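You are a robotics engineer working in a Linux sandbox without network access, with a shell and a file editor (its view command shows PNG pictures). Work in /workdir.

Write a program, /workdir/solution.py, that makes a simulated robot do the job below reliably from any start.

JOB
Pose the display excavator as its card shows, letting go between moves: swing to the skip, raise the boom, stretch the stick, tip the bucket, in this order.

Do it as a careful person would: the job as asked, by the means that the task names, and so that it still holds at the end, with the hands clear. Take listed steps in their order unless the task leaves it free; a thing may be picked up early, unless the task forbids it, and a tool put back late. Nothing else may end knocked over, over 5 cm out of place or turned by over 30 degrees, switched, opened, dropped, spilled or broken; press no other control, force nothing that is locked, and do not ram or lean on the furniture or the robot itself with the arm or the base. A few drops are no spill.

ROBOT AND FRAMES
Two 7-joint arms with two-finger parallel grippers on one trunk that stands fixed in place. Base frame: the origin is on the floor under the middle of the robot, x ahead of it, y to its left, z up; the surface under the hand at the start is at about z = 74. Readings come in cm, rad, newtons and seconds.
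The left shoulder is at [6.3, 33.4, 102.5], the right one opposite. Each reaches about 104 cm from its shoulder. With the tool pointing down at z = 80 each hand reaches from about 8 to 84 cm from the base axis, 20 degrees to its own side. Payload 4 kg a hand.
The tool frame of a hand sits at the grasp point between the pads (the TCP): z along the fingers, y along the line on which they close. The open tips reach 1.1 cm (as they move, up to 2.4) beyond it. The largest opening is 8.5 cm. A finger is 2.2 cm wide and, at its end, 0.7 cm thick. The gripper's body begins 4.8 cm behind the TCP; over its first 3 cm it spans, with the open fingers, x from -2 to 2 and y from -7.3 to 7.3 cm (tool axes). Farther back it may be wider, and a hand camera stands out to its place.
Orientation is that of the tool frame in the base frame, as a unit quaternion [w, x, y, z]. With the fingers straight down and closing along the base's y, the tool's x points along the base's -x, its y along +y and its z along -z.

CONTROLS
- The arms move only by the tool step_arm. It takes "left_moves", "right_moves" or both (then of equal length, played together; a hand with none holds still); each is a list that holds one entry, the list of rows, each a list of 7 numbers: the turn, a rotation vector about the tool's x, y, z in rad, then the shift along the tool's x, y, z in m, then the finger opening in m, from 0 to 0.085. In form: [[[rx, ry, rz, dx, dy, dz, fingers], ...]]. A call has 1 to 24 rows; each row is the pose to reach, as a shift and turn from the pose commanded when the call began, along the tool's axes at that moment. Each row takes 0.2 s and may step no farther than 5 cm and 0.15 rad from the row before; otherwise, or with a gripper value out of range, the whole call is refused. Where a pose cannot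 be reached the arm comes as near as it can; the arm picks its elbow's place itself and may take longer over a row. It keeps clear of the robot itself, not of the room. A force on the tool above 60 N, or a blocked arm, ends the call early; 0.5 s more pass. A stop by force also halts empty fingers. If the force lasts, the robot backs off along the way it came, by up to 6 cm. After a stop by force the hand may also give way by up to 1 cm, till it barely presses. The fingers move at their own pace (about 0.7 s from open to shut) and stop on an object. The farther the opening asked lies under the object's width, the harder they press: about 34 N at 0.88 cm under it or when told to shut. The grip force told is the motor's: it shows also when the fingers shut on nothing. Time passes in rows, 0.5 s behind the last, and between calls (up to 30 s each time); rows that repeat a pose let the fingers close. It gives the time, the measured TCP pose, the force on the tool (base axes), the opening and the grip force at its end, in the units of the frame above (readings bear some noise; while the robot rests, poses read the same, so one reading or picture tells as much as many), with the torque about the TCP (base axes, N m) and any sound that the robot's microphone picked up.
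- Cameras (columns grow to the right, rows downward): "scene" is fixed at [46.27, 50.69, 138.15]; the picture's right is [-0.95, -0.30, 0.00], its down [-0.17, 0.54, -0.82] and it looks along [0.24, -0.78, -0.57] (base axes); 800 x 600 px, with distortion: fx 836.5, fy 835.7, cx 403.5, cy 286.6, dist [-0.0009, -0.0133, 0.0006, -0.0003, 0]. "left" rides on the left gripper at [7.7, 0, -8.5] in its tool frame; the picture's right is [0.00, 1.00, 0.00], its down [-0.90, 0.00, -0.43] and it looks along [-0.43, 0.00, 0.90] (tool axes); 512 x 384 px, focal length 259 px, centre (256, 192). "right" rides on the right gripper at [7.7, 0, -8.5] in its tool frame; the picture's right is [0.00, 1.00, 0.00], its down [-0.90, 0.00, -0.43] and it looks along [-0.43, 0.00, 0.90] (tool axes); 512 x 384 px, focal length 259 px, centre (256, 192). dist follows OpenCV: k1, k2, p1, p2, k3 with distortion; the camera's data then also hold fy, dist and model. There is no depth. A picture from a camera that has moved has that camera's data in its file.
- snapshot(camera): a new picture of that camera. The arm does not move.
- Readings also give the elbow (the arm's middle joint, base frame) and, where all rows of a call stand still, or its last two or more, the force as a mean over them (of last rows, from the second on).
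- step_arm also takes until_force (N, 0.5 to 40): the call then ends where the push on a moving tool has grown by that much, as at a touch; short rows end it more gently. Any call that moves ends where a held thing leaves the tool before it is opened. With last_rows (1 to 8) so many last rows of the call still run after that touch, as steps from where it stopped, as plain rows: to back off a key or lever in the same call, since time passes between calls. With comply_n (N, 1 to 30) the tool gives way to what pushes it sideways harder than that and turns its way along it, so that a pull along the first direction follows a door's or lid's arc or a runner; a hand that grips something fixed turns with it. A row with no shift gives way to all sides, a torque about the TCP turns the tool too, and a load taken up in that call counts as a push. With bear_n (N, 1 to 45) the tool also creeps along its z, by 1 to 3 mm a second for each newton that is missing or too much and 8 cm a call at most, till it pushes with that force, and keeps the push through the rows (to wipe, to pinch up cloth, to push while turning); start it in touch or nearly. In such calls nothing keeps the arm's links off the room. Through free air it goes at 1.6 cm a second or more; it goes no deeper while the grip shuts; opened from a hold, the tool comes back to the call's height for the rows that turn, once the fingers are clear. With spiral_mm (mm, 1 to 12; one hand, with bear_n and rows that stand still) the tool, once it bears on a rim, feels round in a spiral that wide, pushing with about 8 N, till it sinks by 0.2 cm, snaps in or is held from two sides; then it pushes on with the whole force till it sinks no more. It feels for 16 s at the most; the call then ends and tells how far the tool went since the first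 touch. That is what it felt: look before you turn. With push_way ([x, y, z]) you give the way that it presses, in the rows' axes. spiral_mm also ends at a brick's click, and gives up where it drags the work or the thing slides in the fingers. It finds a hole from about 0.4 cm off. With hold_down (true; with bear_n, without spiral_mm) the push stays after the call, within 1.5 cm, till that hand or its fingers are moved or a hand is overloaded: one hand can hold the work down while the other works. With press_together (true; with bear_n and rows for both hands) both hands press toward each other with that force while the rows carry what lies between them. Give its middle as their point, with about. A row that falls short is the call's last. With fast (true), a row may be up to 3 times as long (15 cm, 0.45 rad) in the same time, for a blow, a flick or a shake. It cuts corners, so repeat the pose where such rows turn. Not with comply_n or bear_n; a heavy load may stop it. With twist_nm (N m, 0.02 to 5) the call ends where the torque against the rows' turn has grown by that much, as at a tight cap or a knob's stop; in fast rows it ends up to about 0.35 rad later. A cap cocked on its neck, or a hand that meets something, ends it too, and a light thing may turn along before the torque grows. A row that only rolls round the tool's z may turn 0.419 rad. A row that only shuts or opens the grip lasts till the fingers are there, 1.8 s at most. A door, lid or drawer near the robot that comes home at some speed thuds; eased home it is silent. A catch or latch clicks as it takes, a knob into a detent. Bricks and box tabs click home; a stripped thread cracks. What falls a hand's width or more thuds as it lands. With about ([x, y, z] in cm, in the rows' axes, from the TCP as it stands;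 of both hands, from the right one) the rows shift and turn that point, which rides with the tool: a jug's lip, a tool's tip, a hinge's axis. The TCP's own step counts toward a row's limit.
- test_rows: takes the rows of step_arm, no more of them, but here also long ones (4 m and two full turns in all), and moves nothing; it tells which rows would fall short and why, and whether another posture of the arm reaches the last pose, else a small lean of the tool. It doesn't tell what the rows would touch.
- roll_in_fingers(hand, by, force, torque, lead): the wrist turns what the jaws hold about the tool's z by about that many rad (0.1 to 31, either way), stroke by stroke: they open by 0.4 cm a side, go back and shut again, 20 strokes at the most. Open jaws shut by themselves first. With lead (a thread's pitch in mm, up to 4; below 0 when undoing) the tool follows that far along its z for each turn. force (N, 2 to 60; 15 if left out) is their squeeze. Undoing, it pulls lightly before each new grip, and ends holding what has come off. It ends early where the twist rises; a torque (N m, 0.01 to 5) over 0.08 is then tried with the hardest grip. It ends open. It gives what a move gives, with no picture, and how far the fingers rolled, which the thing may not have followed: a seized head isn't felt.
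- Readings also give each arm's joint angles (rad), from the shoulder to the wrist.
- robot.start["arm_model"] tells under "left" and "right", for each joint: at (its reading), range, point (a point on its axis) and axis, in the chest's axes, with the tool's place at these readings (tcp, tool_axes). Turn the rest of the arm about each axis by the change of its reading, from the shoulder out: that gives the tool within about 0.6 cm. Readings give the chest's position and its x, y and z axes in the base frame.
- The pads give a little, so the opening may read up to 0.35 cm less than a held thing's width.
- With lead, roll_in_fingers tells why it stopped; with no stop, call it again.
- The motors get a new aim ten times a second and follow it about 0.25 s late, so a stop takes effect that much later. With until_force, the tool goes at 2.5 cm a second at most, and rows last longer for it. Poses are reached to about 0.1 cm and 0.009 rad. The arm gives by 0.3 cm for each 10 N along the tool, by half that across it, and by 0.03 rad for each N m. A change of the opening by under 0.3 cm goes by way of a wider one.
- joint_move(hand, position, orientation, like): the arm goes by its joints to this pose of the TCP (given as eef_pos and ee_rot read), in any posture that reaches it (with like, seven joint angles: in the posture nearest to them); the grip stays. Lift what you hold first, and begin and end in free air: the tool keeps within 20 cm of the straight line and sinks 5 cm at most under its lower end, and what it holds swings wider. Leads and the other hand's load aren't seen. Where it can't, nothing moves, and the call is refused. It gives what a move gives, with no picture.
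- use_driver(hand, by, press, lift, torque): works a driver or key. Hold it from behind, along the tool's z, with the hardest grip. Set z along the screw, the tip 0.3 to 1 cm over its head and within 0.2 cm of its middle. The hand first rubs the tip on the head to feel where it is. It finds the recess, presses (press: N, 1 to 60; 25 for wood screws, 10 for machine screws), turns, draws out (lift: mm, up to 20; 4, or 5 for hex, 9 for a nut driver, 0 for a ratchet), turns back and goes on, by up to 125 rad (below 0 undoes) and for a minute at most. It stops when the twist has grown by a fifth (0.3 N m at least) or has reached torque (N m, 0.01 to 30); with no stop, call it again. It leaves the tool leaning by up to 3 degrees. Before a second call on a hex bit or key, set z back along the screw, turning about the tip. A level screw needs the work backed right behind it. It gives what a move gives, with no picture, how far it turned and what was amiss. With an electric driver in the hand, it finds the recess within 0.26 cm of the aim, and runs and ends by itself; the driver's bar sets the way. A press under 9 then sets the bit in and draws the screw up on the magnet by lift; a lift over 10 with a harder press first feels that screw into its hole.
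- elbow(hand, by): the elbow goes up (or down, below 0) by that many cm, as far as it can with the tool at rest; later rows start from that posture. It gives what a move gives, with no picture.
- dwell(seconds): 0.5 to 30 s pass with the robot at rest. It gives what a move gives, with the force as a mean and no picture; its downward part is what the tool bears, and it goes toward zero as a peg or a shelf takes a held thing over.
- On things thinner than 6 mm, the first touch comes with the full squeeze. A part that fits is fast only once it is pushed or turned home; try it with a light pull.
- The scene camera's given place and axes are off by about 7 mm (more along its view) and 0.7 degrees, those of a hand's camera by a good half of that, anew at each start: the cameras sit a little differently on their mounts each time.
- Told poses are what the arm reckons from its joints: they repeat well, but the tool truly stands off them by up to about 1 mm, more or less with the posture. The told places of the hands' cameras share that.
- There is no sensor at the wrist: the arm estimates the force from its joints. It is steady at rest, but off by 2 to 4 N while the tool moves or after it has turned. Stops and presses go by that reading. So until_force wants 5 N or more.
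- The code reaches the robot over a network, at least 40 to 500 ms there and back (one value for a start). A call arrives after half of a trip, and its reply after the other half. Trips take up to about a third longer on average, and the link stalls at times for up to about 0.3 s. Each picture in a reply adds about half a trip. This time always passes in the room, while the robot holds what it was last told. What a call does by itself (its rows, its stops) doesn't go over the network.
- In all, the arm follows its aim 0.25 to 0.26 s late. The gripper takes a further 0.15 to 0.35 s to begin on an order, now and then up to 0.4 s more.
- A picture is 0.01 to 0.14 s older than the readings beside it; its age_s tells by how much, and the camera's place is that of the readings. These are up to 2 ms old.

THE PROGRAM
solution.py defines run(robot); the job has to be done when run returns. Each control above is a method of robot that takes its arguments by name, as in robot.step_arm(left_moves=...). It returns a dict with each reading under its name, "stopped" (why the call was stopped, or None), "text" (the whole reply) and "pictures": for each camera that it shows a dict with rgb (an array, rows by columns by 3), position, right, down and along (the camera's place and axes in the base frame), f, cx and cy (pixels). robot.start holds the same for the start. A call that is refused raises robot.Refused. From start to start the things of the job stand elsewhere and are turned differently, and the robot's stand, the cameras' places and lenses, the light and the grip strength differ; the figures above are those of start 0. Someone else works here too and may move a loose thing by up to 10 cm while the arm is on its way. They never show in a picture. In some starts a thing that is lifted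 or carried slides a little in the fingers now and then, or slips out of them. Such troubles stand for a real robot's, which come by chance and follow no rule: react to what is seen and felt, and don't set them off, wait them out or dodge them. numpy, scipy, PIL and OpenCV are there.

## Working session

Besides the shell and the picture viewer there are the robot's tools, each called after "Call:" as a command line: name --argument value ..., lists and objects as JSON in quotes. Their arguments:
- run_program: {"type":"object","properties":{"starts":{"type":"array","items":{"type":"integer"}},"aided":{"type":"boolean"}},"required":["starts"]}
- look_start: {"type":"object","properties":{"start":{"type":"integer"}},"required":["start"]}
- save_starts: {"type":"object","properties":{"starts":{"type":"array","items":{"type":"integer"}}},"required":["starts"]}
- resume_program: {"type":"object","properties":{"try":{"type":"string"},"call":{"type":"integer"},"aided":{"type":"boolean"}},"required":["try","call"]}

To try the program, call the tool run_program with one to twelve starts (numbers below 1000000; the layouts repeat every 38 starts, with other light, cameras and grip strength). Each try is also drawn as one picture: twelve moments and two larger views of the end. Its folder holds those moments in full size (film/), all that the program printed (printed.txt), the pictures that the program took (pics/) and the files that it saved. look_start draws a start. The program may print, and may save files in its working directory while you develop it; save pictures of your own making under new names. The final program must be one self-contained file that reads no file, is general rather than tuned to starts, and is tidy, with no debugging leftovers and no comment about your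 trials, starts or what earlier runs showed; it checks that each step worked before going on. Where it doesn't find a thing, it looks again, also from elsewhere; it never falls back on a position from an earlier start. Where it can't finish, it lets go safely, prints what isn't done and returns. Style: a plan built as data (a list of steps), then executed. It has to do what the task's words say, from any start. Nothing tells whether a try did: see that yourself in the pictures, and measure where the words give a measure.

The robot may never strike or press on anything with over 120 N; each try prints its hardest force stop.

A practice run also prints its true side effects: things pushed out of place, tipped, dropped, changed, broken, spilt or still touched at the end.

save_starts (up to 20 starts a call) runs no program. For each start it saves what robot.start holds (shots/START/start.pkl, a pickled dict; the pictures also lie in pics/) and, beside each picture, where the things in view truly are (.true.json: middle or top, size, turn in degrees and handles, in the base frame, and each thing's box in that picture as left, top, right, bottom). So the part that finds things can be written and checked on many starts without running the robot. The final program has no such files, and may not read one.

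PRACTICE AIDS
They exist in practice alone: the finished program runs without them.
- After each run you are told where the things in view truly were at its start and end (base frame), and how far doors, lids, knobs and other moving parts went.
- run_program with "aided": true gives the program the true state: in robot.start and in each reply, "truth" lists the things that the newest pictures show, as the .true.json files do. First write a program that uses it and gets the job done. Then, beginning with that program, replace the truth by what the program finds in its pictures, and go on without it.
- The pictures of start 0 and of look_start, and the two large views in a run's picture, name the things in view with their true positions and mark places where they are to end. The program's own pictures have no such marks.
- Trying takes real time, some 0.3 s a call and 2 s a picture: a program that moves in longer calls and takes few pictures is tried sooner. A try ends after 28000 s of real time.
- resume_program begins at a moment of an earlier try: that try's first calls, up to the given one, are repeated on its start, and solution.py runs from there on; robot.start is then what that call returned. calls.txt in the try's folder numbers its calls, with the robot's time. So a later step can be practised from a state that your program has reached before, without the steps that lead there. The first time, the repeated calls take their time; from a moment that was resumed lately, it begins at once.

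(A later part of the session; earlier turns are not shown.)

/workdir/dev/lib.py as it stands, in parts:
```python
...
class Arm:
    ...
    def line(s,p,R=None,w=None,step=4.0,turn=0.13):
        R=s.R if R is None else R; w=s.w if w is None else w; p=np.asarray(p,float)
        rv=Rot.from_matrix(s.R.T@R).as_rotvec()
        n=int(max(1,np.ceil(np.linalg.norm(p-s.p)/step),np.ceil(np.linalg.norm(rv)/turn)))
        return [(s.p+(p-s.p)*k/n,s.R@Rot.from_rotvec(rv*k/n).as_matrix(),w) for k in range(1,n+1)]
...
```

Call:
run_program --starts '[0]' --aided true

```text
start 0: the program ran to its end; ended at 33 s after 32 calls; force stops 0; side effects: none; picture: runs/004_start0/film.png
truly, at the start (base frame, cm): model stick ram rod middle [57.6, -26.3, 92.0], turned to 41.4 degrees (shut -120.0, open 120.0); model stick middle [57.8, -26.0, 87.0], turned to -45.0 degrees (shut -45.0, open 40.0); model stick ram barrel middle [60.0, -21.4, 91.9], turned to -3.5 degrees (shut -120.0, open 120.0); model bucket ram barrel middle [57.2, -27.1, 85.2], turned to -2.7 degrees (shut -120.0, open 120.0); model bucket ram rod middle [58.2, -25.2, 82.6], turned to 67.3 degrees (shut -120.0, open 120.0); model boom middle [61.5, -18.4, 87.6], turned to -0.0 degrees (shut 0.0, open 26.0); model bucket middle [60.3, -20.8, 81.5], turned to 70.0 degrees (shut 0.0, open 70.0); model boom ram rod middle [62.9, -15.5, 84.7], turned to 0.0 degrees (shut -120.0, open 120.0); yellow hose end middle [51.4, 22.5, 74.6], turned -90.0 degrees; model boom ram barrel middle [63.1, -15.2, 83.9], turned to -0.0 degrees (shut -120.0, open 120.0); model cab middle [67.0, -7.9, 81.8], turned to -0.0 degrees (shut -15.0, open 75.0); blue hose end middle [51.4, 26.8, 74.6], turned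 -90.0 degrees; folded teal t-shirt middle [43.5, -66.5, 77.1], turned -89.0 degrees; folded teal t-shirt middle [44.4, -66.0, 75.0], turned -91.0 degrees; white hose end middle [51.4, 31.1, 74.6], turned -90.0 degrees; yellow hose middle [66.0, 22.7, 74.3]
truly, at the end (base frame, cm): model stick ram barrel middle [60.0, -21.4, 91.9], turned to -3.5 degrees (shut -120.0, open 120.0); model stick ram rod middle [57.6, -26.3, 92.0], turned to 41.4 degrees (shut -120.0, open 120.0); model boom middle [61.5, -18.4, 87.6], turned to -0.0 degrees (shut 0.0, open 26.0); model stick middle [57.8, -26.0, 87.0], turned to -45.0 degrees (shut -45.0, open 40.0); model bucket ram barrel middle [57.2, -27.1, 85.2], turned to -2.7 degrees (shut -120.0, open 120.0); model boom ram rod middle [62.9, -15.5, 84.7], turned to 0.0 degrees (shut -120.0, open 120.0); model boom ram barrel middle [63.1, -15.2, 83.9], turned to -0.0 degrees (shut -120.0, open 120.0); model bucket ram rod middle [58.2, -25.2, 82.6], turned to 67.3 degrees (shut -120.0, open 120.0); model bucket middle [60.3, -20.8, 81.5], turned to 70.0 degrees (shut 0.0, open 70.0); model cab middle [67.0, -7.9, 81.8], turned to -0.0 degrees (shut -15.0, open 75.0); green hose end middle [51.4, 35.4, 74.6], turned -90.0 degrees; white hose end middle [51.4, 31.1, 74.6], turned -90.0 degrees; blue hose end middle [51.4, 26.8, 74.6], turned -90.0 degrees; yellow hose end middle [51.4, 22.5, 74.6], turned -90.0 degrees; pose card middle [90.2, -4.4, 85.7], turned -89.0 degrees
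truly, parts that move: model stick ram rod turns from -120 (shut) to 120 (open) degrees: 41.4 at the start, 41.4 to 41.4 on the way, 41.4 at the end; model stick turns from -45 (shut) to 40 (open) degrees: -45 at the start, -45 to -45 on the way, -45 at the end; model stick ram barrel turns from -120 (shut) to 120 (open) degrees: -3.5 at the start, -3.5 to -3.5 on the way, -3.5 at the end; model bucket ram barrel turns from -120 (shut) to 120 (open) degrees: -2.7 at the start, -2.7 to -2.7 on the way, -2.7 at the end; model bucket ram rod turns from -120 (shut) to 120 (open) degrees: 67.3 at the start, 67.3 to 67.3 on the way, 67.3 at the end; model boom turns from 0 (shut) to 26 (open) degrees: -0 at the start, -0 to -0 on the way, -0 at the end; model bucket turns from 0 (shut) to 70 (open) degrees: 70 at the start, 70 to 70 on the way, 70 at the end; model boom ram rod turns from -120 (shut) to 120 (open) degrees: 0 at the start, 0 to 0 on the way, 0 at the end
.6] M [0.28, 0.11, 0.02] w 8.53 g 0.0 q [1.267, 2.107, 2.939, 2.19, -1.501, 2.047, -3.061] stop None
  SHORT None 6.56 0.304 time: 18.4
left_eef_pos: [35.03, 39.98, 107.98]
left_ee_rot: [0.0, -0.001, 1.0, 0.0]
left_contact_force: [-2.2, -0.3, 0.9]
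left_moment: [0.08, -0.39, 0.04]
left_gripper_width: 8.53
left_grasp_force: 0.0
left_joint angles: [1.285, -0.26, 1.253, 1.803, 0.25, 1.428, 3.061]
left_elbow: [3.98, 43.11, 143.28]
right_eef_pos: [44.01, -19.49, 93.33]
right_ee_rot: [0.419, 0.106, 0.902, -0.006]
right_contact
view False t 18.4 p [44.01, -19.49, 93.33] F [0.3, -0.3, 0.7] M [0.19, 0.04, -0.19] w 8.53 g 0.1 q [1.265, 1.861, 2.765, 2.534, -1.525, 1.991, -2.431] stop None
view True t 21.1 p [41.41, -26.39, 103.47] F [-0.2, 0.3, 1.0] M [0.07, -0.16, -0.1] w 8.53 g 0.1 q [1.222, 0.862, 2.321, 2.192, -1.091, 1.696, -2.086] stop None
view True t 23.1 p [49.37, -34.55, 106.1] F [-1.2, -0.2, 0.5] M [0.1, -0.2, -0.4] w 8.53 g 0.0 q [0.613, 0.63, 1.562, 1.59, -0.927, 1.761, -1.702] stop None
view True t 25.8 p [53.16, -35.46, 105.97] F [-2.5, -0.1, 1.2] M [0.28, -0.24, -0.57] w 8.53 g 0.0 q [0.571, 0.623, 1.422, 1.471, -0.873, 1.663, -1.216] stop None
view True t 29.8 p [59.31, -22.89, 109.18] F [-0.8, -1.4, 0.6] M [0.43, 0.1, -0.2] w 8.53 g 0.1 q [0.452, 0.843, 0.456, 0.517, -0.003, 2.044, -2.129] stop None
  SHORT None 5.26 1.51 time: 30.9
left_eef_pos: [35.04, 39.99, 107.99]
left_ee_rot: [0.0, -0.001, 1.0, 0.0]
left_contact_force: [-0.4, -2.2, 1.0]
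left_moment: [0.44, -0.33, -0.09]
left_gripper_width: 8.53
left_grasp_force: 0.0
left_joint angles: [1.286, -0.26, 1.253, 1.803, 0.25, 1.428, 3.061]
left_elbow: [4.11, 43.07, 143.3]
right_eef_pos: [59.21, -22.63, 109.36]
right_ee_rot: [-0.154, -0.493, 0.85, -0.103]
right_conta
view False t 30.9 p [59.21, -22.63, 109.36] F [-0.8, -0.9, -0.3] M [0.22, 0.0, -0.21] w 8.53 g 0.1 q [0.476, 0.846, 0.574, 0.517, -0.103, 2.049, -2.161] stop None
  SHORT None 14.16 1.462 time: 32.5
left_eef_pos: [35.04, 39.99, 107.99]
left_ee_rot: [0.0, -0.001, 1.0, 0.0]
left_contact_force: [-1.6, -1.2, 0.2]
left_moment: [0.2, -0.33, -0.19]
left_gripper_width: 8.53
left_grasp_force: 0.1
left_joint angles: [1.286, -0.26, 1.253, 1.803, 0.25, 1.428, 3.061]
left_elbow: [4.02, 43.09, 143.29]
right_eef_pos: [59.71, -22.8, 109.68]
right_ee_rot: [-0.142, -0.473, 0.864, -0.103]
right_conta
view False t 32.5 p [59.71, -22.8, 109.68] F [-1.1, -0.3, -0.1] M [0.2, 0.13, -0.46] w 8.53 g 0.1 q [0.382, 0.833, 0.232, 0.485, 0.124, 2.051, -2.3] stop None
```

```bash
cd /workdir; ls runs/004_start0 runs/004_start0/pics | head -80; grep -E "^view|^left |^<class" runs/004_start0/printed.txt | cut -c1-400; sed -n 1,30p runs/004_start0/printed.txt | cut -c1-300; python -c "
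import pickle,cv2,numpy as np
V=pickle.load(open('runs/004_start0/views.pkl','rb'))
ims=[cv2.putText(v['rgb'][...,::-1].copy(),str(i),(10,30),0,1,(0,0,255),2) for i,v in enumerate(V)]
cv2.imwrite('dev/s.png',np.vstack([np.hstack(ims[i:i+3]) for i in range(0,12,3)]))
"
```

```text
runs/004_start0:
calls.txt
film
film.png
pics
printed.txt
solution.py
views.pkl

runs/004_start0/pics:
000_left.json
000_left.png
000_right.json
000_right.png
000_scene.json
000_scene.png
005_right.json
005_right.png
007_right.json
007_right.png
009_right.json
009_right.png
012_right.json
012_right.png
014_right.json
014_right.png
016_right.json
016_right.png
018_right.json
018_right.png
021_right.json
021_right.png
023_right.json
023_right.png
025_right.json
025_right.png
028_right.json
028_right.png
030_right.json
030_right.png
033_right.json
033_right.png
035_right.json
035_right.png
037_right.json
037_right.png
<class 'list'> [{'name': 'model stick ram rod', 'centre': [57.6, -26.3, 92.0], 'moves': 'turns', 'axis': [-0.9, 0.44, 0.0], 'pivot': [56.3, -29.0, 92.0], 'now': 41.4, 'shut_open': [-120.0, 120.0]}, {'name': 'model stick', 'centre': [57.8, -26.0, 87.0], 'moves': 'turns', 'axis': [-0.9, 0.44, 0.0], 'pivot': [57.2, -
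left t 4.2 p [35.03, 39.97, 107.99] F [-0.7, -1.5, -0.3] M [0.33, -0.33, -0.08] w 8.53 g 0.0 q [1.288, -0.265, 1.257, 1.801, 0.25, 1.428, 3.061] stop None
left joints allow a turn about the tool's z of: [0.873, -6.283]
view False t 7.0 p [55.78, -27.29, 111.74] F [0.3, 0.3, -0.1] M [-0.15, -0.06, 0.05] w 8.53 g 0.0 q [0.525, 0.757, 1.279, 0.862, -0.771, 2.051, -3.06] stop None
view False t 8.1 p [55.81, -27.28, 111.67] F [0.0, 0.7, -0.3] M [-0.21, -0.23, 0.09] w 8.53 g 0.1 q [0.524, 0.757, 1.278, 0.864, -0.773, 2.049, -3.06] stop None
view True t 9.6 p [51.13, -18.09, 106.35] F [-0.2, -1.3, 1.0] M [0.16, -0.09, 0.18] w 8.53 g 0.1 q [1.134, 0.899, 1.861, 1.447, -0.958, 1.775, -3.06] stop None
view True t 11.3 p [44.97, -13.51, 100.57] F [-0.8, 0.0, 0.8] M [0.01, -0.09, 0.16] w 8.53 g 0.0 q [1.597, 1.299, 2.224, 1.916, -1.087, 1.515, -3.06] stop None
view True t 13.6 p [45.23, -13.8, 92.89] F [0.7, -0.9, 0.9] M [0.15, 0.22, 0.17] w 8.53 g 0.1 q [1.278, 2.096, 2.927, 2.182, -1.496, 2.046, -3.063] stop None
view False t 14.6 p [45.24, -13.8, 92.93] F [0.8, -0.9, 0.7] M [0.18, 0.07, 0.06] w 8.53 g 0.1 q [1.278, 2.093, 2.927, 2.18, -1.496, 2.046, -3.061] stop None
view False t 15.7 p [45.48, -14.24, 92.65] F [1.4, -0.8, 0.6] M [0.05, 0.13, 0.05] w 8.53 g 0.1 q [1.293, 2.11, 2.899, 2.194, -1.499, 2.009, -3.065] stop None
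view True t 16.8 p [45.32, -14.11, 92.84] F [2.0, -1.5, 0.6] M [0.28, 0.11, 0.02] w 8.53 g 0.0 q [1.267, 2.107, 2.939, 2.19, -1.501, 2.047, -3.061] stop None
view False t 18.4 p [44.01, -19.49, 93.33] F [0.3, -0.3, 0.7] M [0.19, 0.04, -0.19] w 8.53 g 0.1 q [1.265, 1.861, 2.765, 2.534, -1.525, 1.991, -2.431] stop None
view True t 21.1 p [41.41, -26.39, 103.47] F [-0.2, 0.3, 1.0] M [0.07, -0.16, -0.1] w 8.53 g 0.1 q [1.222, 0.862, 2.321, 2.192, -1.091, 1.696, -2.086] stop None
view True t 23.1 p [49.37, -34.55, 106.1] F [-1.2, -0.2, 0.5] M [0.1, -0.2, -0.4] w 8.53 g 0.0 q [0.613, 0.63, 1.562, 1.59, -0.927, 1.761, -1.702] stop None
view True t 25.8 p [53.16, -35.46, 105.97] F [-2.5, -0.1, 1.2] M [0.28, -0.24, -0.57] w 8.53 g 0.0 q [0.571, 0.623, 1.422, 1.471, -0.873, 1.663, -1.216] stop None
view True t 29.8 p [59.31, -22.89, 109.18] F [-0.8, -1.4, 0.6] M [0.43, 0.1, -0.2] w 8.53 g 0.1 q [0.452, 0.843, 0.456, 0.517, -0.003, 2.044, -2.129] stop None
view False t 30.9 p [59.21, -22.63, 109.36] F [-0.8, -0.9, -0.3] M [0.22, 0.0, -0.21] w 8.53 g 0.1 q [0.476, 0.846, 0.574, 0.517, -0.103, 2.049, -2.161] stop None
view False t 32.5 p [59.71, -22.8, 109.68] F [-1.1, -0.3, -0.1] M [0.2, 0.13, -0.46] w 8.53 g 0.1 q [0.382, 0.833, 0.232, 0.485, 0.124, 2.051, -2.3] stop None
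<class 'list'> [{'name': 'model stick ram rod', 'centre': [57.6, -26.3, 92.0], 'moves': 'turns', 'axis': [-0.9, 0.44, 0.0], 'pivot': [56.3, -29.0, 92.0], 'now': 41.4, 'shut_open': [-120.0, 120.0]}, {'name': 'model stick', 'centre': [57.8, -26.0, 87.0], 'moves': 'turns', 'axis': [-0.9, 0.44, 0.0], 'p
left t 4.2 p [35.03, 39.97, 107.99] F [-0.7, -1.5, -0.3] M [0.33, -0.33, -0.08] w 8.53 g 0.0 q [1.288, -0.265, 1.257, 1.801, 0.25, 1.428, 3.061] stop None
time: 4.2
left_eef_pos: [35.03, 39.97, 107.99]
left_ee_rot: [0.0, 0.0, 1.0, -0.003]
left_contact_force: [-0.7, -1.5, -0.3]
left_moment: [0.33, -0.33, -0.08]
left_gripper_width: 8.53
left_grasp_force: 0.0
left_joint angles: [1.288, -0.265, 1.257, 1.801, 0.25, 1.428, 3.061]
left_elbow: [3.97, 43.31, 143.2]
right_eef_pos: [51.69, -41.22, 105.91]
right_ee_rot: [0.002, -0.001, 1.0, -0.001]
right_contact_force: [-0.1, -0.2, 0.0]
right_moment: [0.01, 0.06, -0.11]
right_gripper_width: 8.53
right_grasp_force: 0.1
right_joint angles: [0.461, 0.503, 1.068, 1.381, -0.436, 1.504, -2.562]
right_elbow: [25.0, -24.5, 139.1]
left joints allow a turn about the tool's z of: [0.873, -6.283]
chest position: [-0.01, 0.0, 102.48]
chest axes: [[1.0, 0.0, 0.0], [0.0, 1.0, 0.0], [0.0, 0.0, 1.0]]
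dict_keys([])
  SHORT None 9.72 0.211 time: 7.0
left_eef_pos: [35.03, 39.99, 107.98]
left_ee_rot: [0.0, -0.001, 1.0, 0.0]
left_contact_force: [-2.2, -2.2, 0.7]
left_moment: [0.35, -0.41, -0.13]
left_gripper_width: 8.53
left_grasp_force: 0.0
```

View /workdir/dev/s.png

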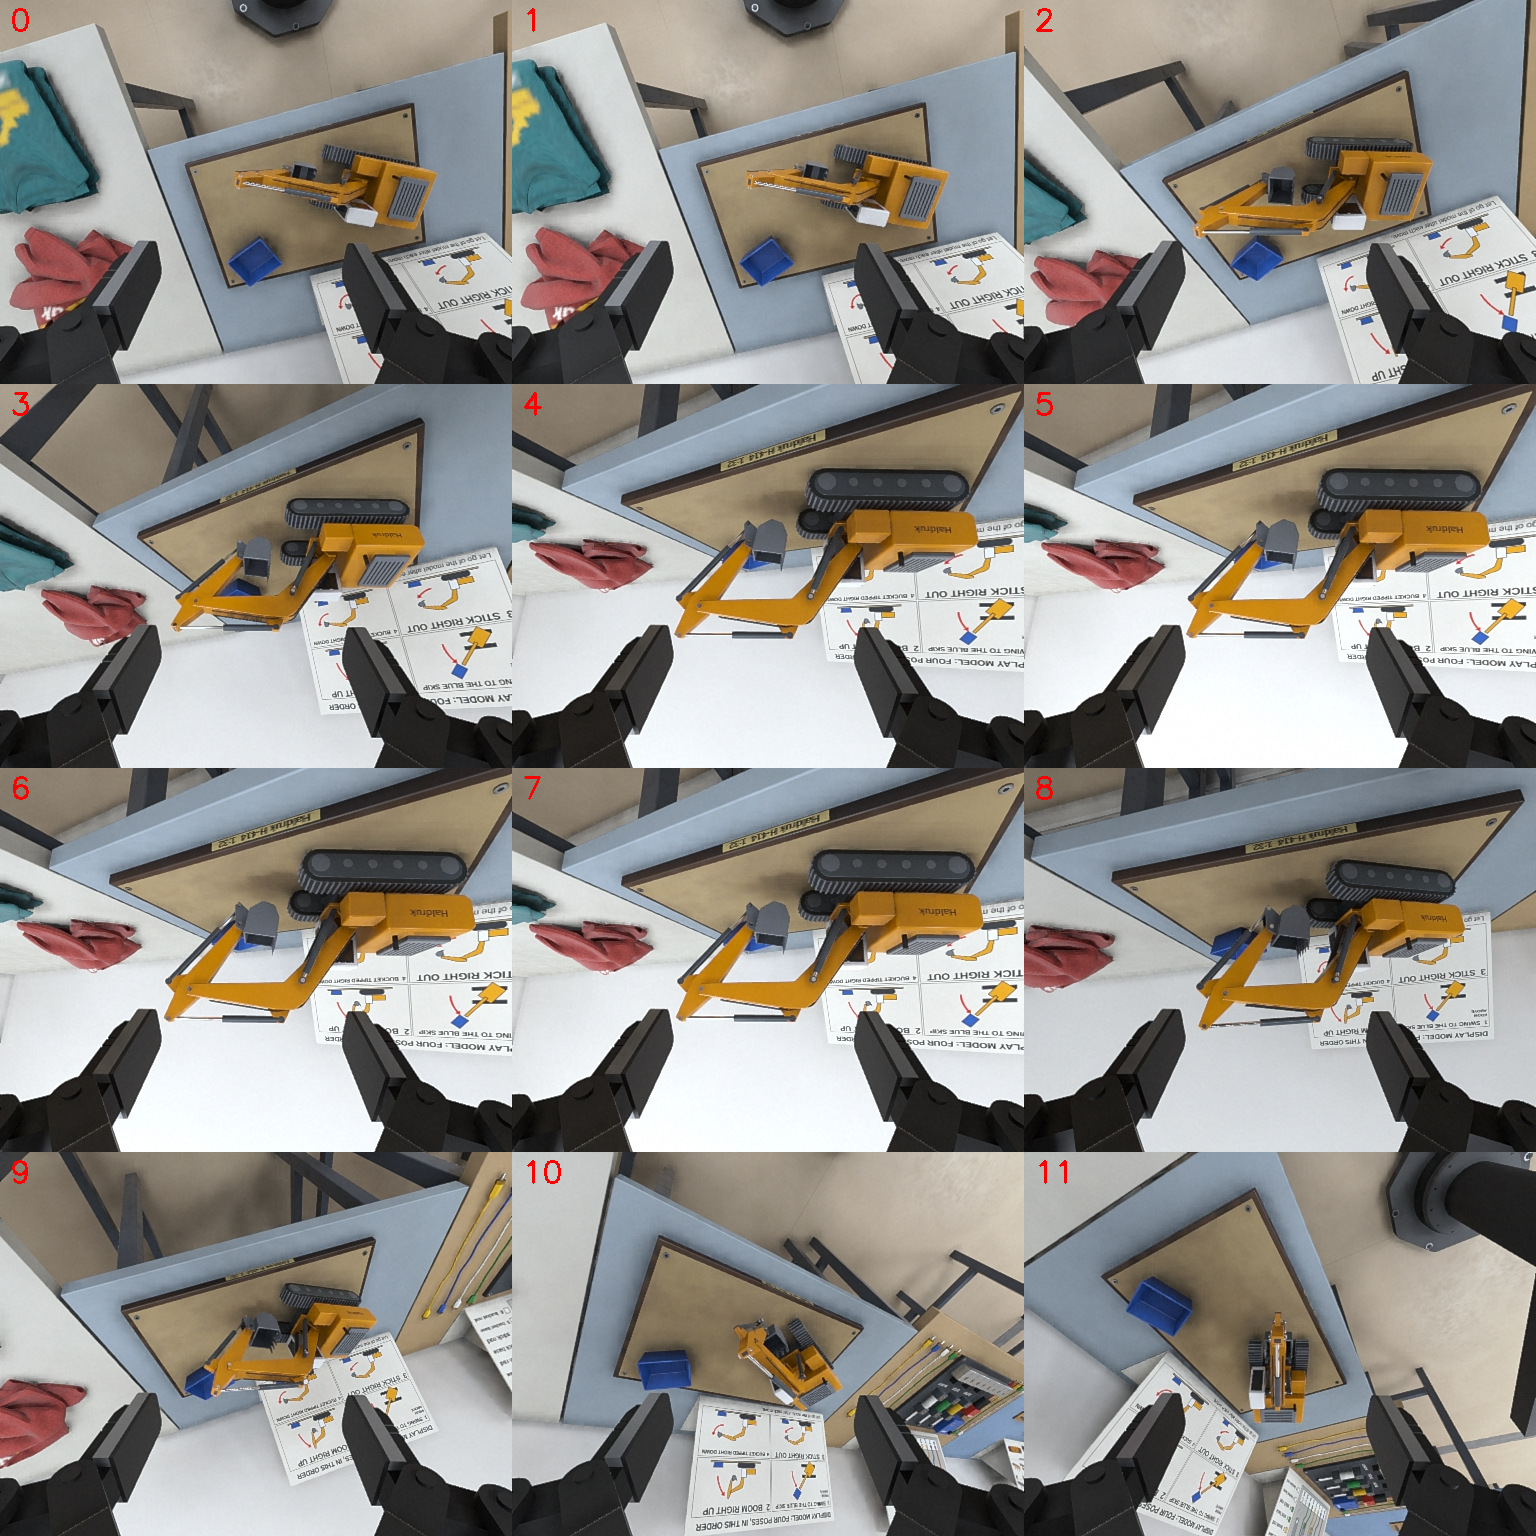

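```bash
cd /workdir; cat > dev/ba.py <<'E'
import pickle,cv2,numpy as np,sys
from scipy.optimize import least_squares
from scipy.spatial.transform import Rotation as Rot
def cam(v,x=np.zeros(7)):
    R=np.array([v['right'],v['down'],v['along']]); U,_,Vt=np.linalg.svd(R); R=U@Vt
    return np.array(v['position'])+R.T@x[:3], Rot.from_rotvec(x[3:6]).as_matrix()@R, v['f']*(1+x[6])
def rays(v,px,x):
    p,R,f=cam(v,x); d=np.c_[(px-[v['cx']-.5,v['cy']-.5])/f,np.ones(len(px))]@R
    return p,d/np.linalg.norm(d,axis=1)[:,None]
def calib(V,idx):
    sift=cv2.SIFT_create(contrastThreshold=0.02); F={}
    for i in idx:
        g=cv2.cvtColor(V[i]['rgb'],cv2.COLOR_RGB2GRAY); g=cv2.resize(g,None,fx=2,fy=2,interpolation=cv2.INTER_CUBIC)
        k,d=sift.detectAndCompute(g,None); F[i]=((np.array([q.pt for q in k])+.25)/2-.5,d)
    M=[]
    for i in idx:
        for j in idx:
            if j<=i or np.linalg.norm(V[i]['position']-V[j]['position'])<3: continue
            m=cv2.BFMatcher().knnMatch(F[i][1],F[j][1],k=2); m=[a for a,b in m if a.distance<0.7*b.distance]
            a=F[i][0][[q.queryIdx for q in m]]; b=F[j][0][[q.trainIdx for q in m]]
            k=np.linalg.norm(a-b,axis=1)>4
            if k.sum()>5: M.append((i,j,a[k],b[k]))
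    def res(x):
        o=[]
        for i,j,a,b in M:
            p,d=rays(V[i],a,x);q,e=rays(V[j],b,x); t=(q-p)/np.linalg.norm(q-p)
            n1=np.cross(t,d);n2=np.cross(t,e)
            o.append(259*np.einsum('ij,ij->i',n1,e)/np.sqrt((n1**2).sum(1)+(n2**2).sum(1)))
        return np.concatenate(o)
    x=np.zeros(7)
    for s in (3,1,.3):
        r=least_squares(res,x,loss='cauchy',f_scale=s); x=r.x
    e=res(x); print(len(e),(abs(e)<.5).mean(),np.median(abs(e)),np.median(abs(res(x*0))),x.round(4))
    return x
if __name__=='__main__':
    V=pickle.load(open('runs/004_start0/views.pkl','rb'))
    x=calib(V,[0,2,3,4,7,8,9,10,11,12,14]); np.save('dev/x0.npy',x)
E
python dev/ba.py
cat > dev/rect.py <<'E'
import sys; sys.path.insert(0,'dev')
from ba import *
def frame(o,hd):
    u=np.array([np.cos(np.radians(hd)),np.sin(np.radians(hd)),0]);z=np.array([0,0,1.]);return np.array([o[0],o[1],0]),u,np.cross(z,u),z
def proj(v,P,x):
    p,R,f=cam(v,x); c=(P-p)@R.T; return c[...,:2]/c[...,2:]*f+[v['cx']-.5,v['cy']-.5]
def rect(v,x,O,a,b,ra,rb,s=50,grid=1):
    A,B=np.meshgrid(np.arange(ra[0],ra[1],1/s),np.arange(rb[1],rb[0],-1/s))
    px=proj(v,O+A[...,None]*a+B[...,None]*b,x).astype(np.float32)
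    im=cv2.remap(v['rgb'][...,::-1].copy(),px[...,0],px[...,1],cv2.INTER_CUBIC); ov=im.copy()
    for k in range(int(np.ceil(ra[0])),int(ra[1])+1,grid):
        X=int(round((k-ra[0])*s)); cv2.line(ov,(X,0),(X,im.shape[0]),(0,255,0),1)
    for k in range(int(np.ceil(rb[0])),int(rb[1])+1,grid):
        Y=int(round((rb[1]-k)*s)); cv2.line(ov,(0,Y),(im.shape[1],Y),(0,255,0),1)
    im=cv2.addWeighted(im,.7,ov,.3,0)
    for k in range(int(np.ceil(ra[0])),int(ra[1])+1,grid): cv2.putText(im,str(k),(int((k-ra[0])*s)-6,12),0,.45,(0,0,255),1)
    for k in range(int(np.ceil(rb[0])),int(rb[1])+1,grid): cv2.putText(im,str(k),(0,int((rb[1]-k)*s)+4),0,.45,(0,0,255),1)
    return im
if __name__=='__main__':
    V=pickle.load(open('runs/004_start0/views.pkl','rb')); x=np.load('dev/x0.npy')
    O,u,v,z=frame([65.5,-10.2],-116)
    cv2.imwrite('dev/s.png',rect(V[7],x,O-0.9*v,u,z,(-2,24),(76,95),60))
    cv2.imwrite('dev/s2.png',np.vstack([rect(V[12],x,O+89*z,u,v,(-10,26),(-7,7),42),rect(V[12],x,O+84*z,u,v,(-10,26),(-7,7),42)]))
E
python dev/rect.py
```

```text
5787 1.0 0.00011725803089102174 15.59151515409712 [ 4.49558823e+04 -5.50489663e+05 -1.16880215e+06  4.24700000e-01
  1.33000000e-01  4.36600000e-01  5.94665354e+05]
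```

View /workdir/dev/s.png

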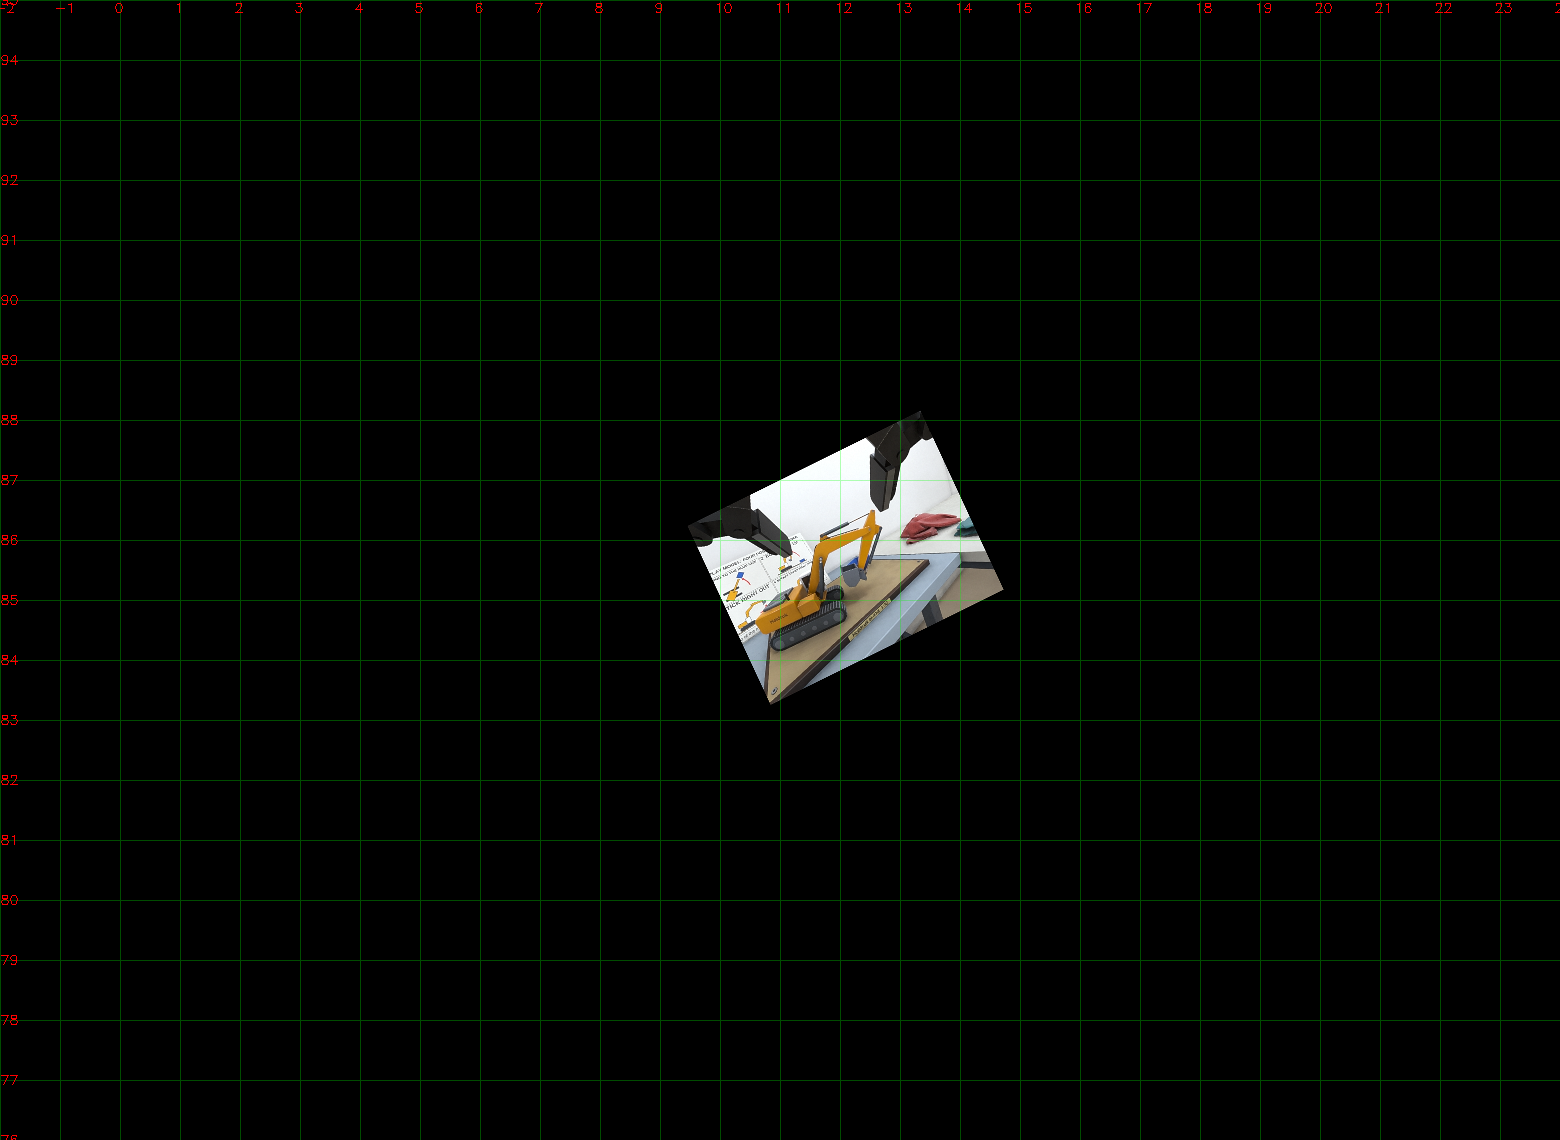

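View /workdir/dev/s2.png

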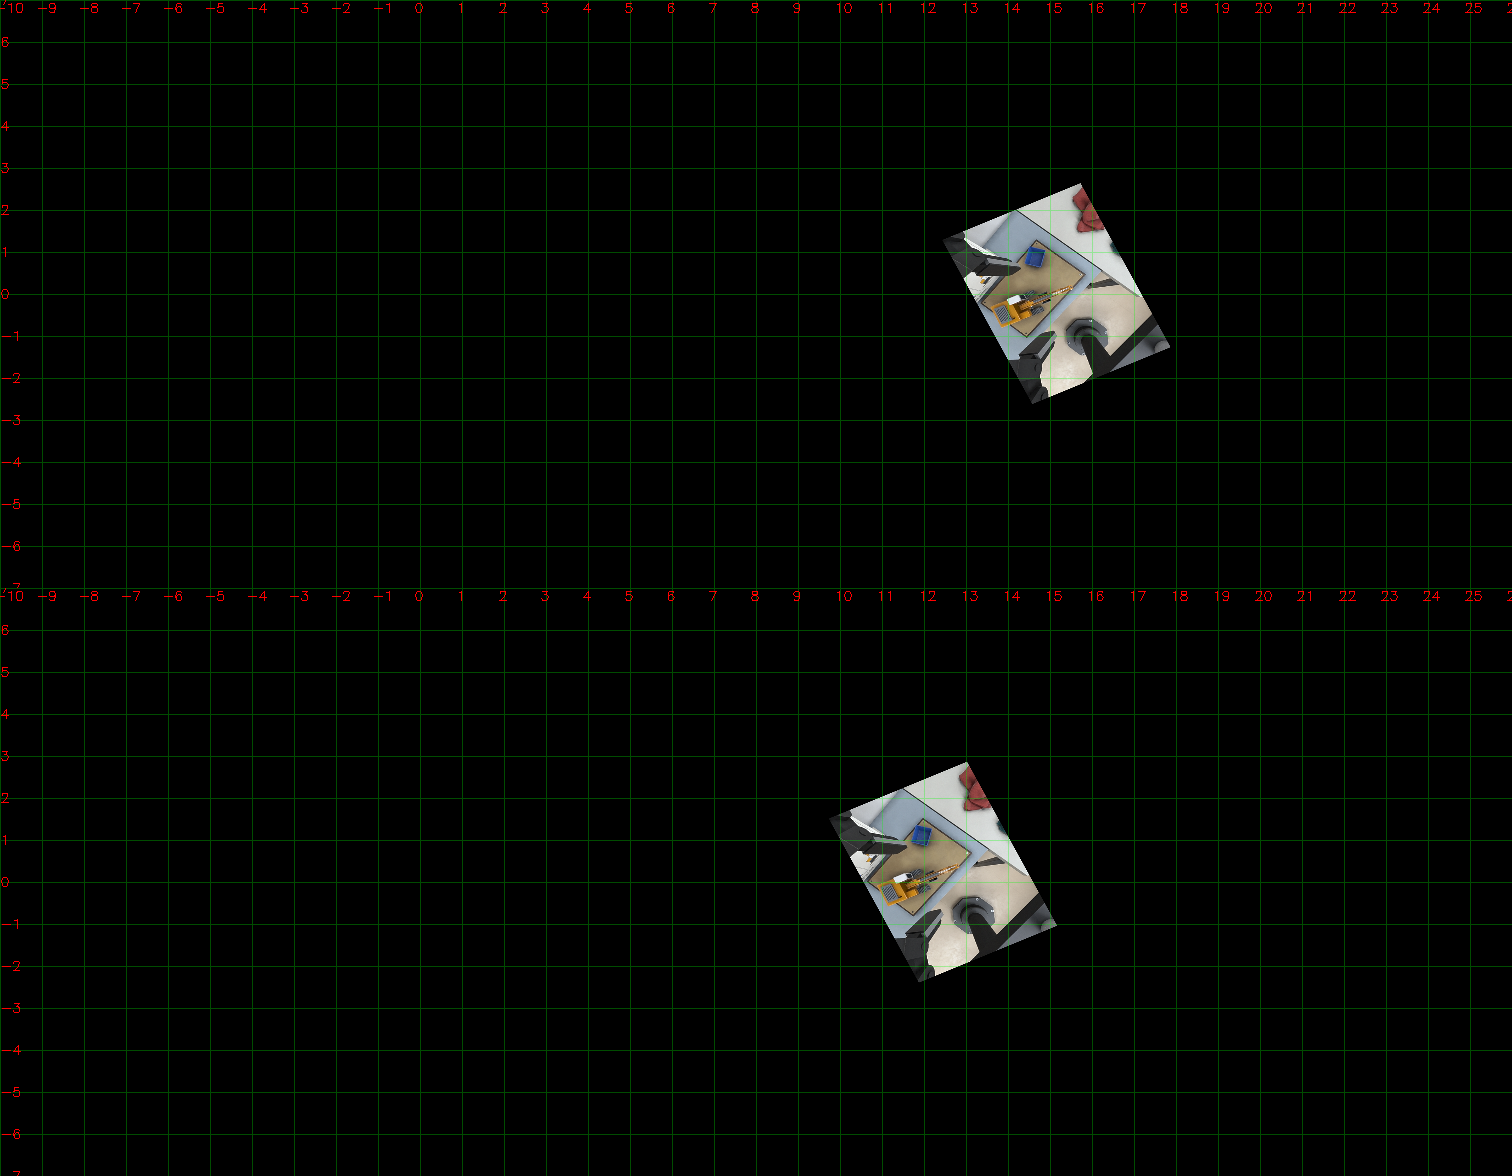

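```bash
cd /workdir; python - <<'E'
s=open('dev/ba.py').read()
s=s.replace("""    for s in (3,1,.3):
        r=least_squares(res,x,loss='cauchy',f_scale=s); x=r.x
    e=res(x); print(len(e),(abs(e)<.5).mean(),np.median(abs(e)),np.median(abs(res(x*0))),x.round(4))""",
"""    k=abs(res(x))<6
    for s in (2,.7,.25):
        r=least_squares(lambda y:res(np.r_[y,0])[k],x[:6],loss='cauchy',f_scale=s); x=np.r_[r.x,0]
    e=res(x)[k]; print(len(e),(abs(e)<.5).mean(),np.median(abs(e)),np.median(abs(res(x*0)[k])),x.round(4))""")
open('dev/ba.py','w').write(s)
E
python dev/ba.py; python dev/rect.py
```

```text
2422 0.7473162675474814 0.189723945179882 0.6135591264619865 [ 0.2238 -0.2207 -0.0167 -0.0013  0.0013  0.0139  0.    ]
```

View /workdir/dev/s.png

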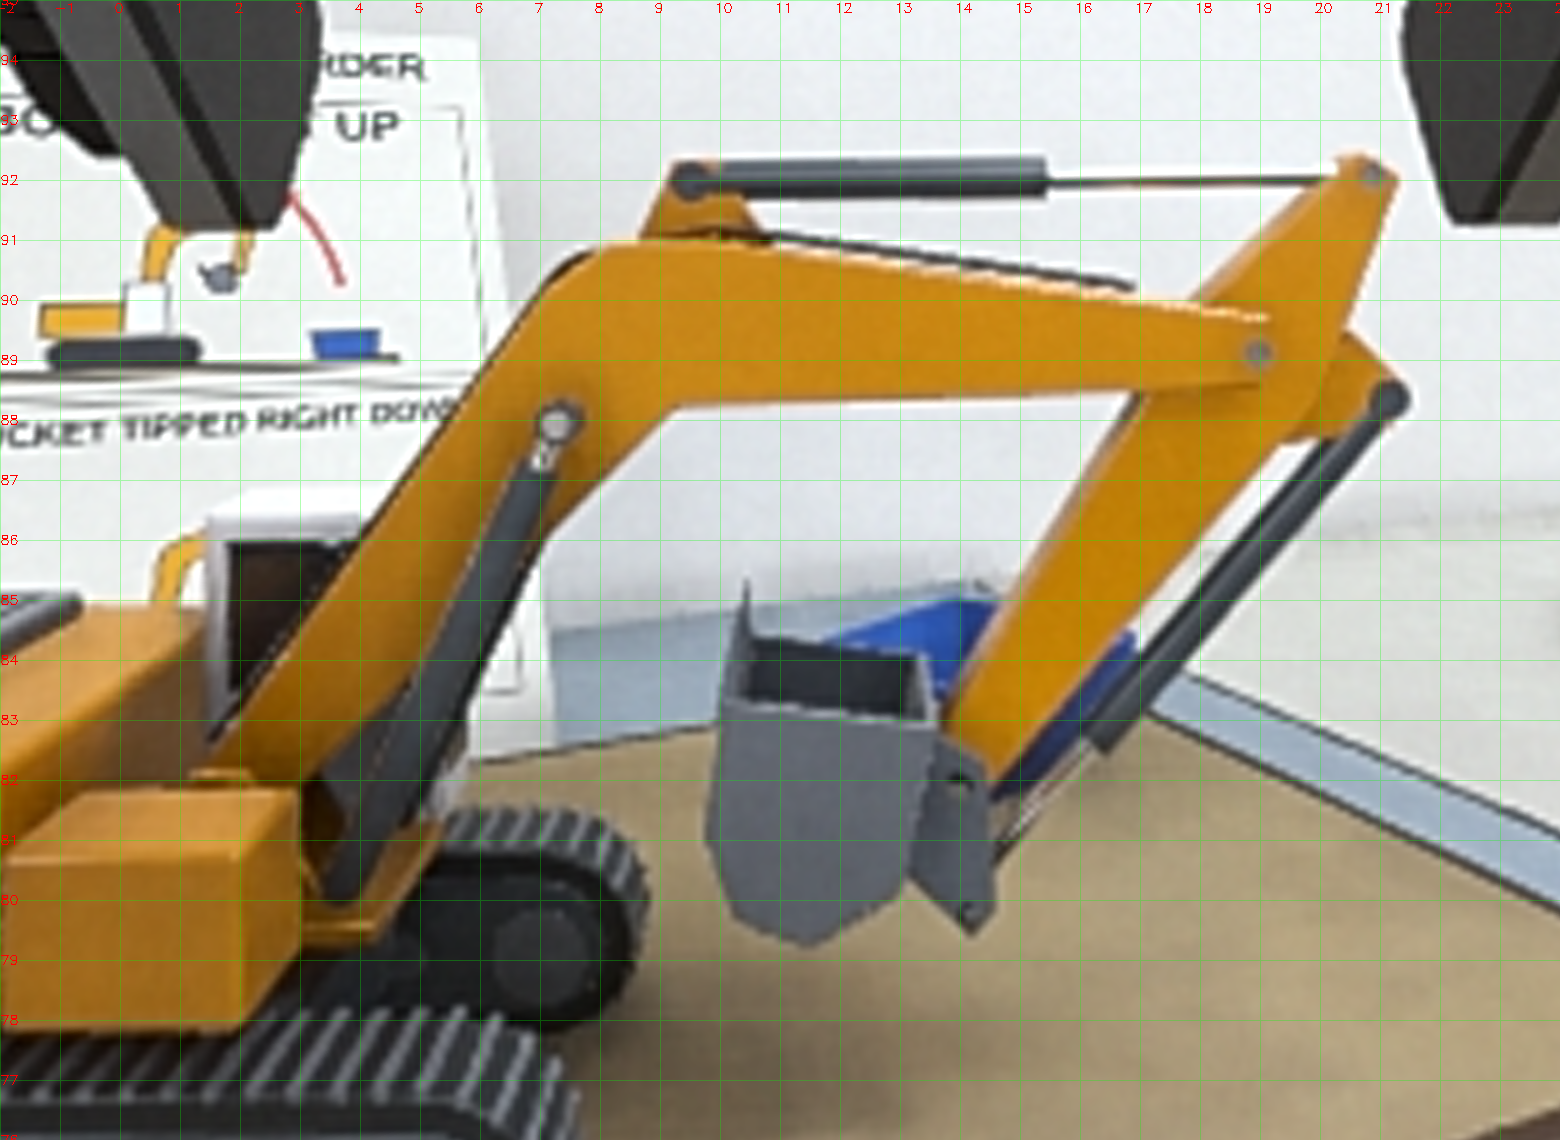

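View /workdir/dev/s2.png

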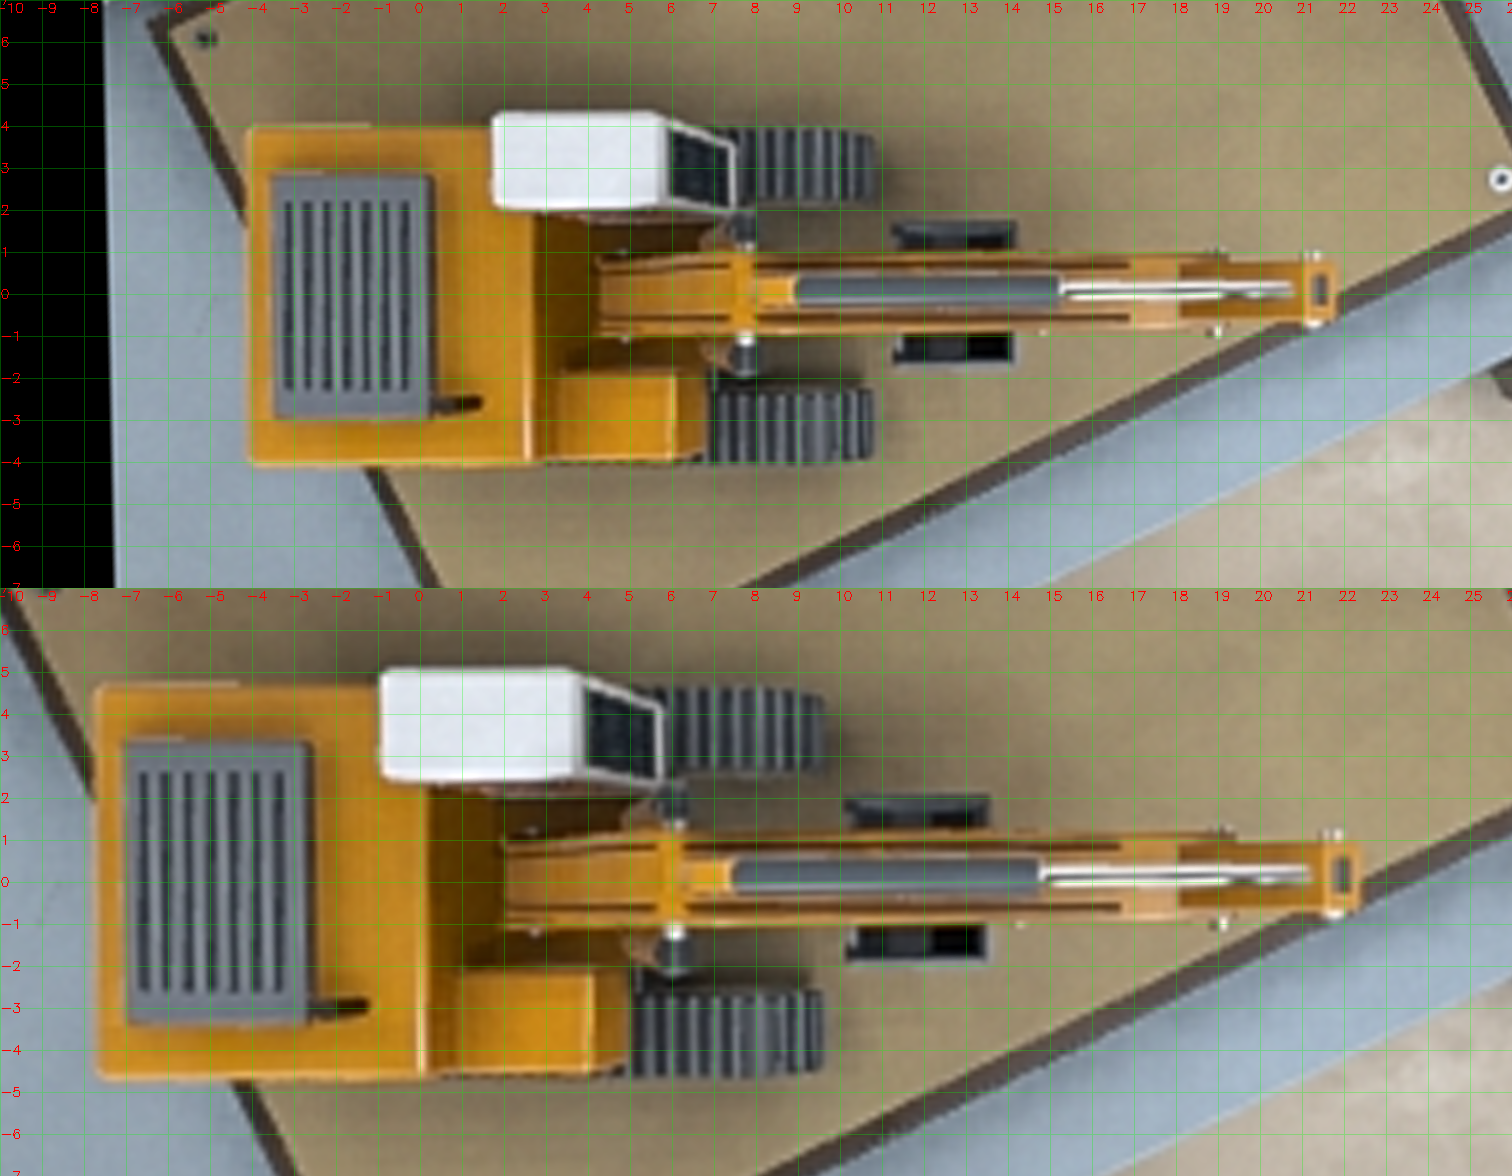

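```bash
cd /workdir; cat > dev/m1.py <<'E'
import sys; sys.path.insert(0,'dev')
from rect import *
V=pickle.load(open('runs/004_start0/views.pkl','rb')); x=np.load('dev/x0.npy')
O,u,v,z=frame([65.5,-10.2],-90)
for h in (75.4,75.6,75.8,76.0,76.2):
    a=rect(V[12],x,O+h*z,u,v,(-12,36),(-16,18),20).astype(float); b=rect(V[3],x,O+h*z,u,v,(-12,36),(-16,18),20).astype(float)
    print(h,np.abs(a-b)[540:660,500:900].mean())
cv2.imwrite('dev/s.png',np.vstack([rect(V[12],x,O+75.7*z,u,v,(-12,36),(-15,17),30)[:], rect(V[3],x,O+75.7*z,u,v,(-12,36),(-15,17),30)]))
E
python dev/m1.py
```

```text
75.4 25.35715972222222
75.6 25.62302777777778
75.8 27.13277777777778
76.0 30.012326388888887
76.2 32.92614583333334
```

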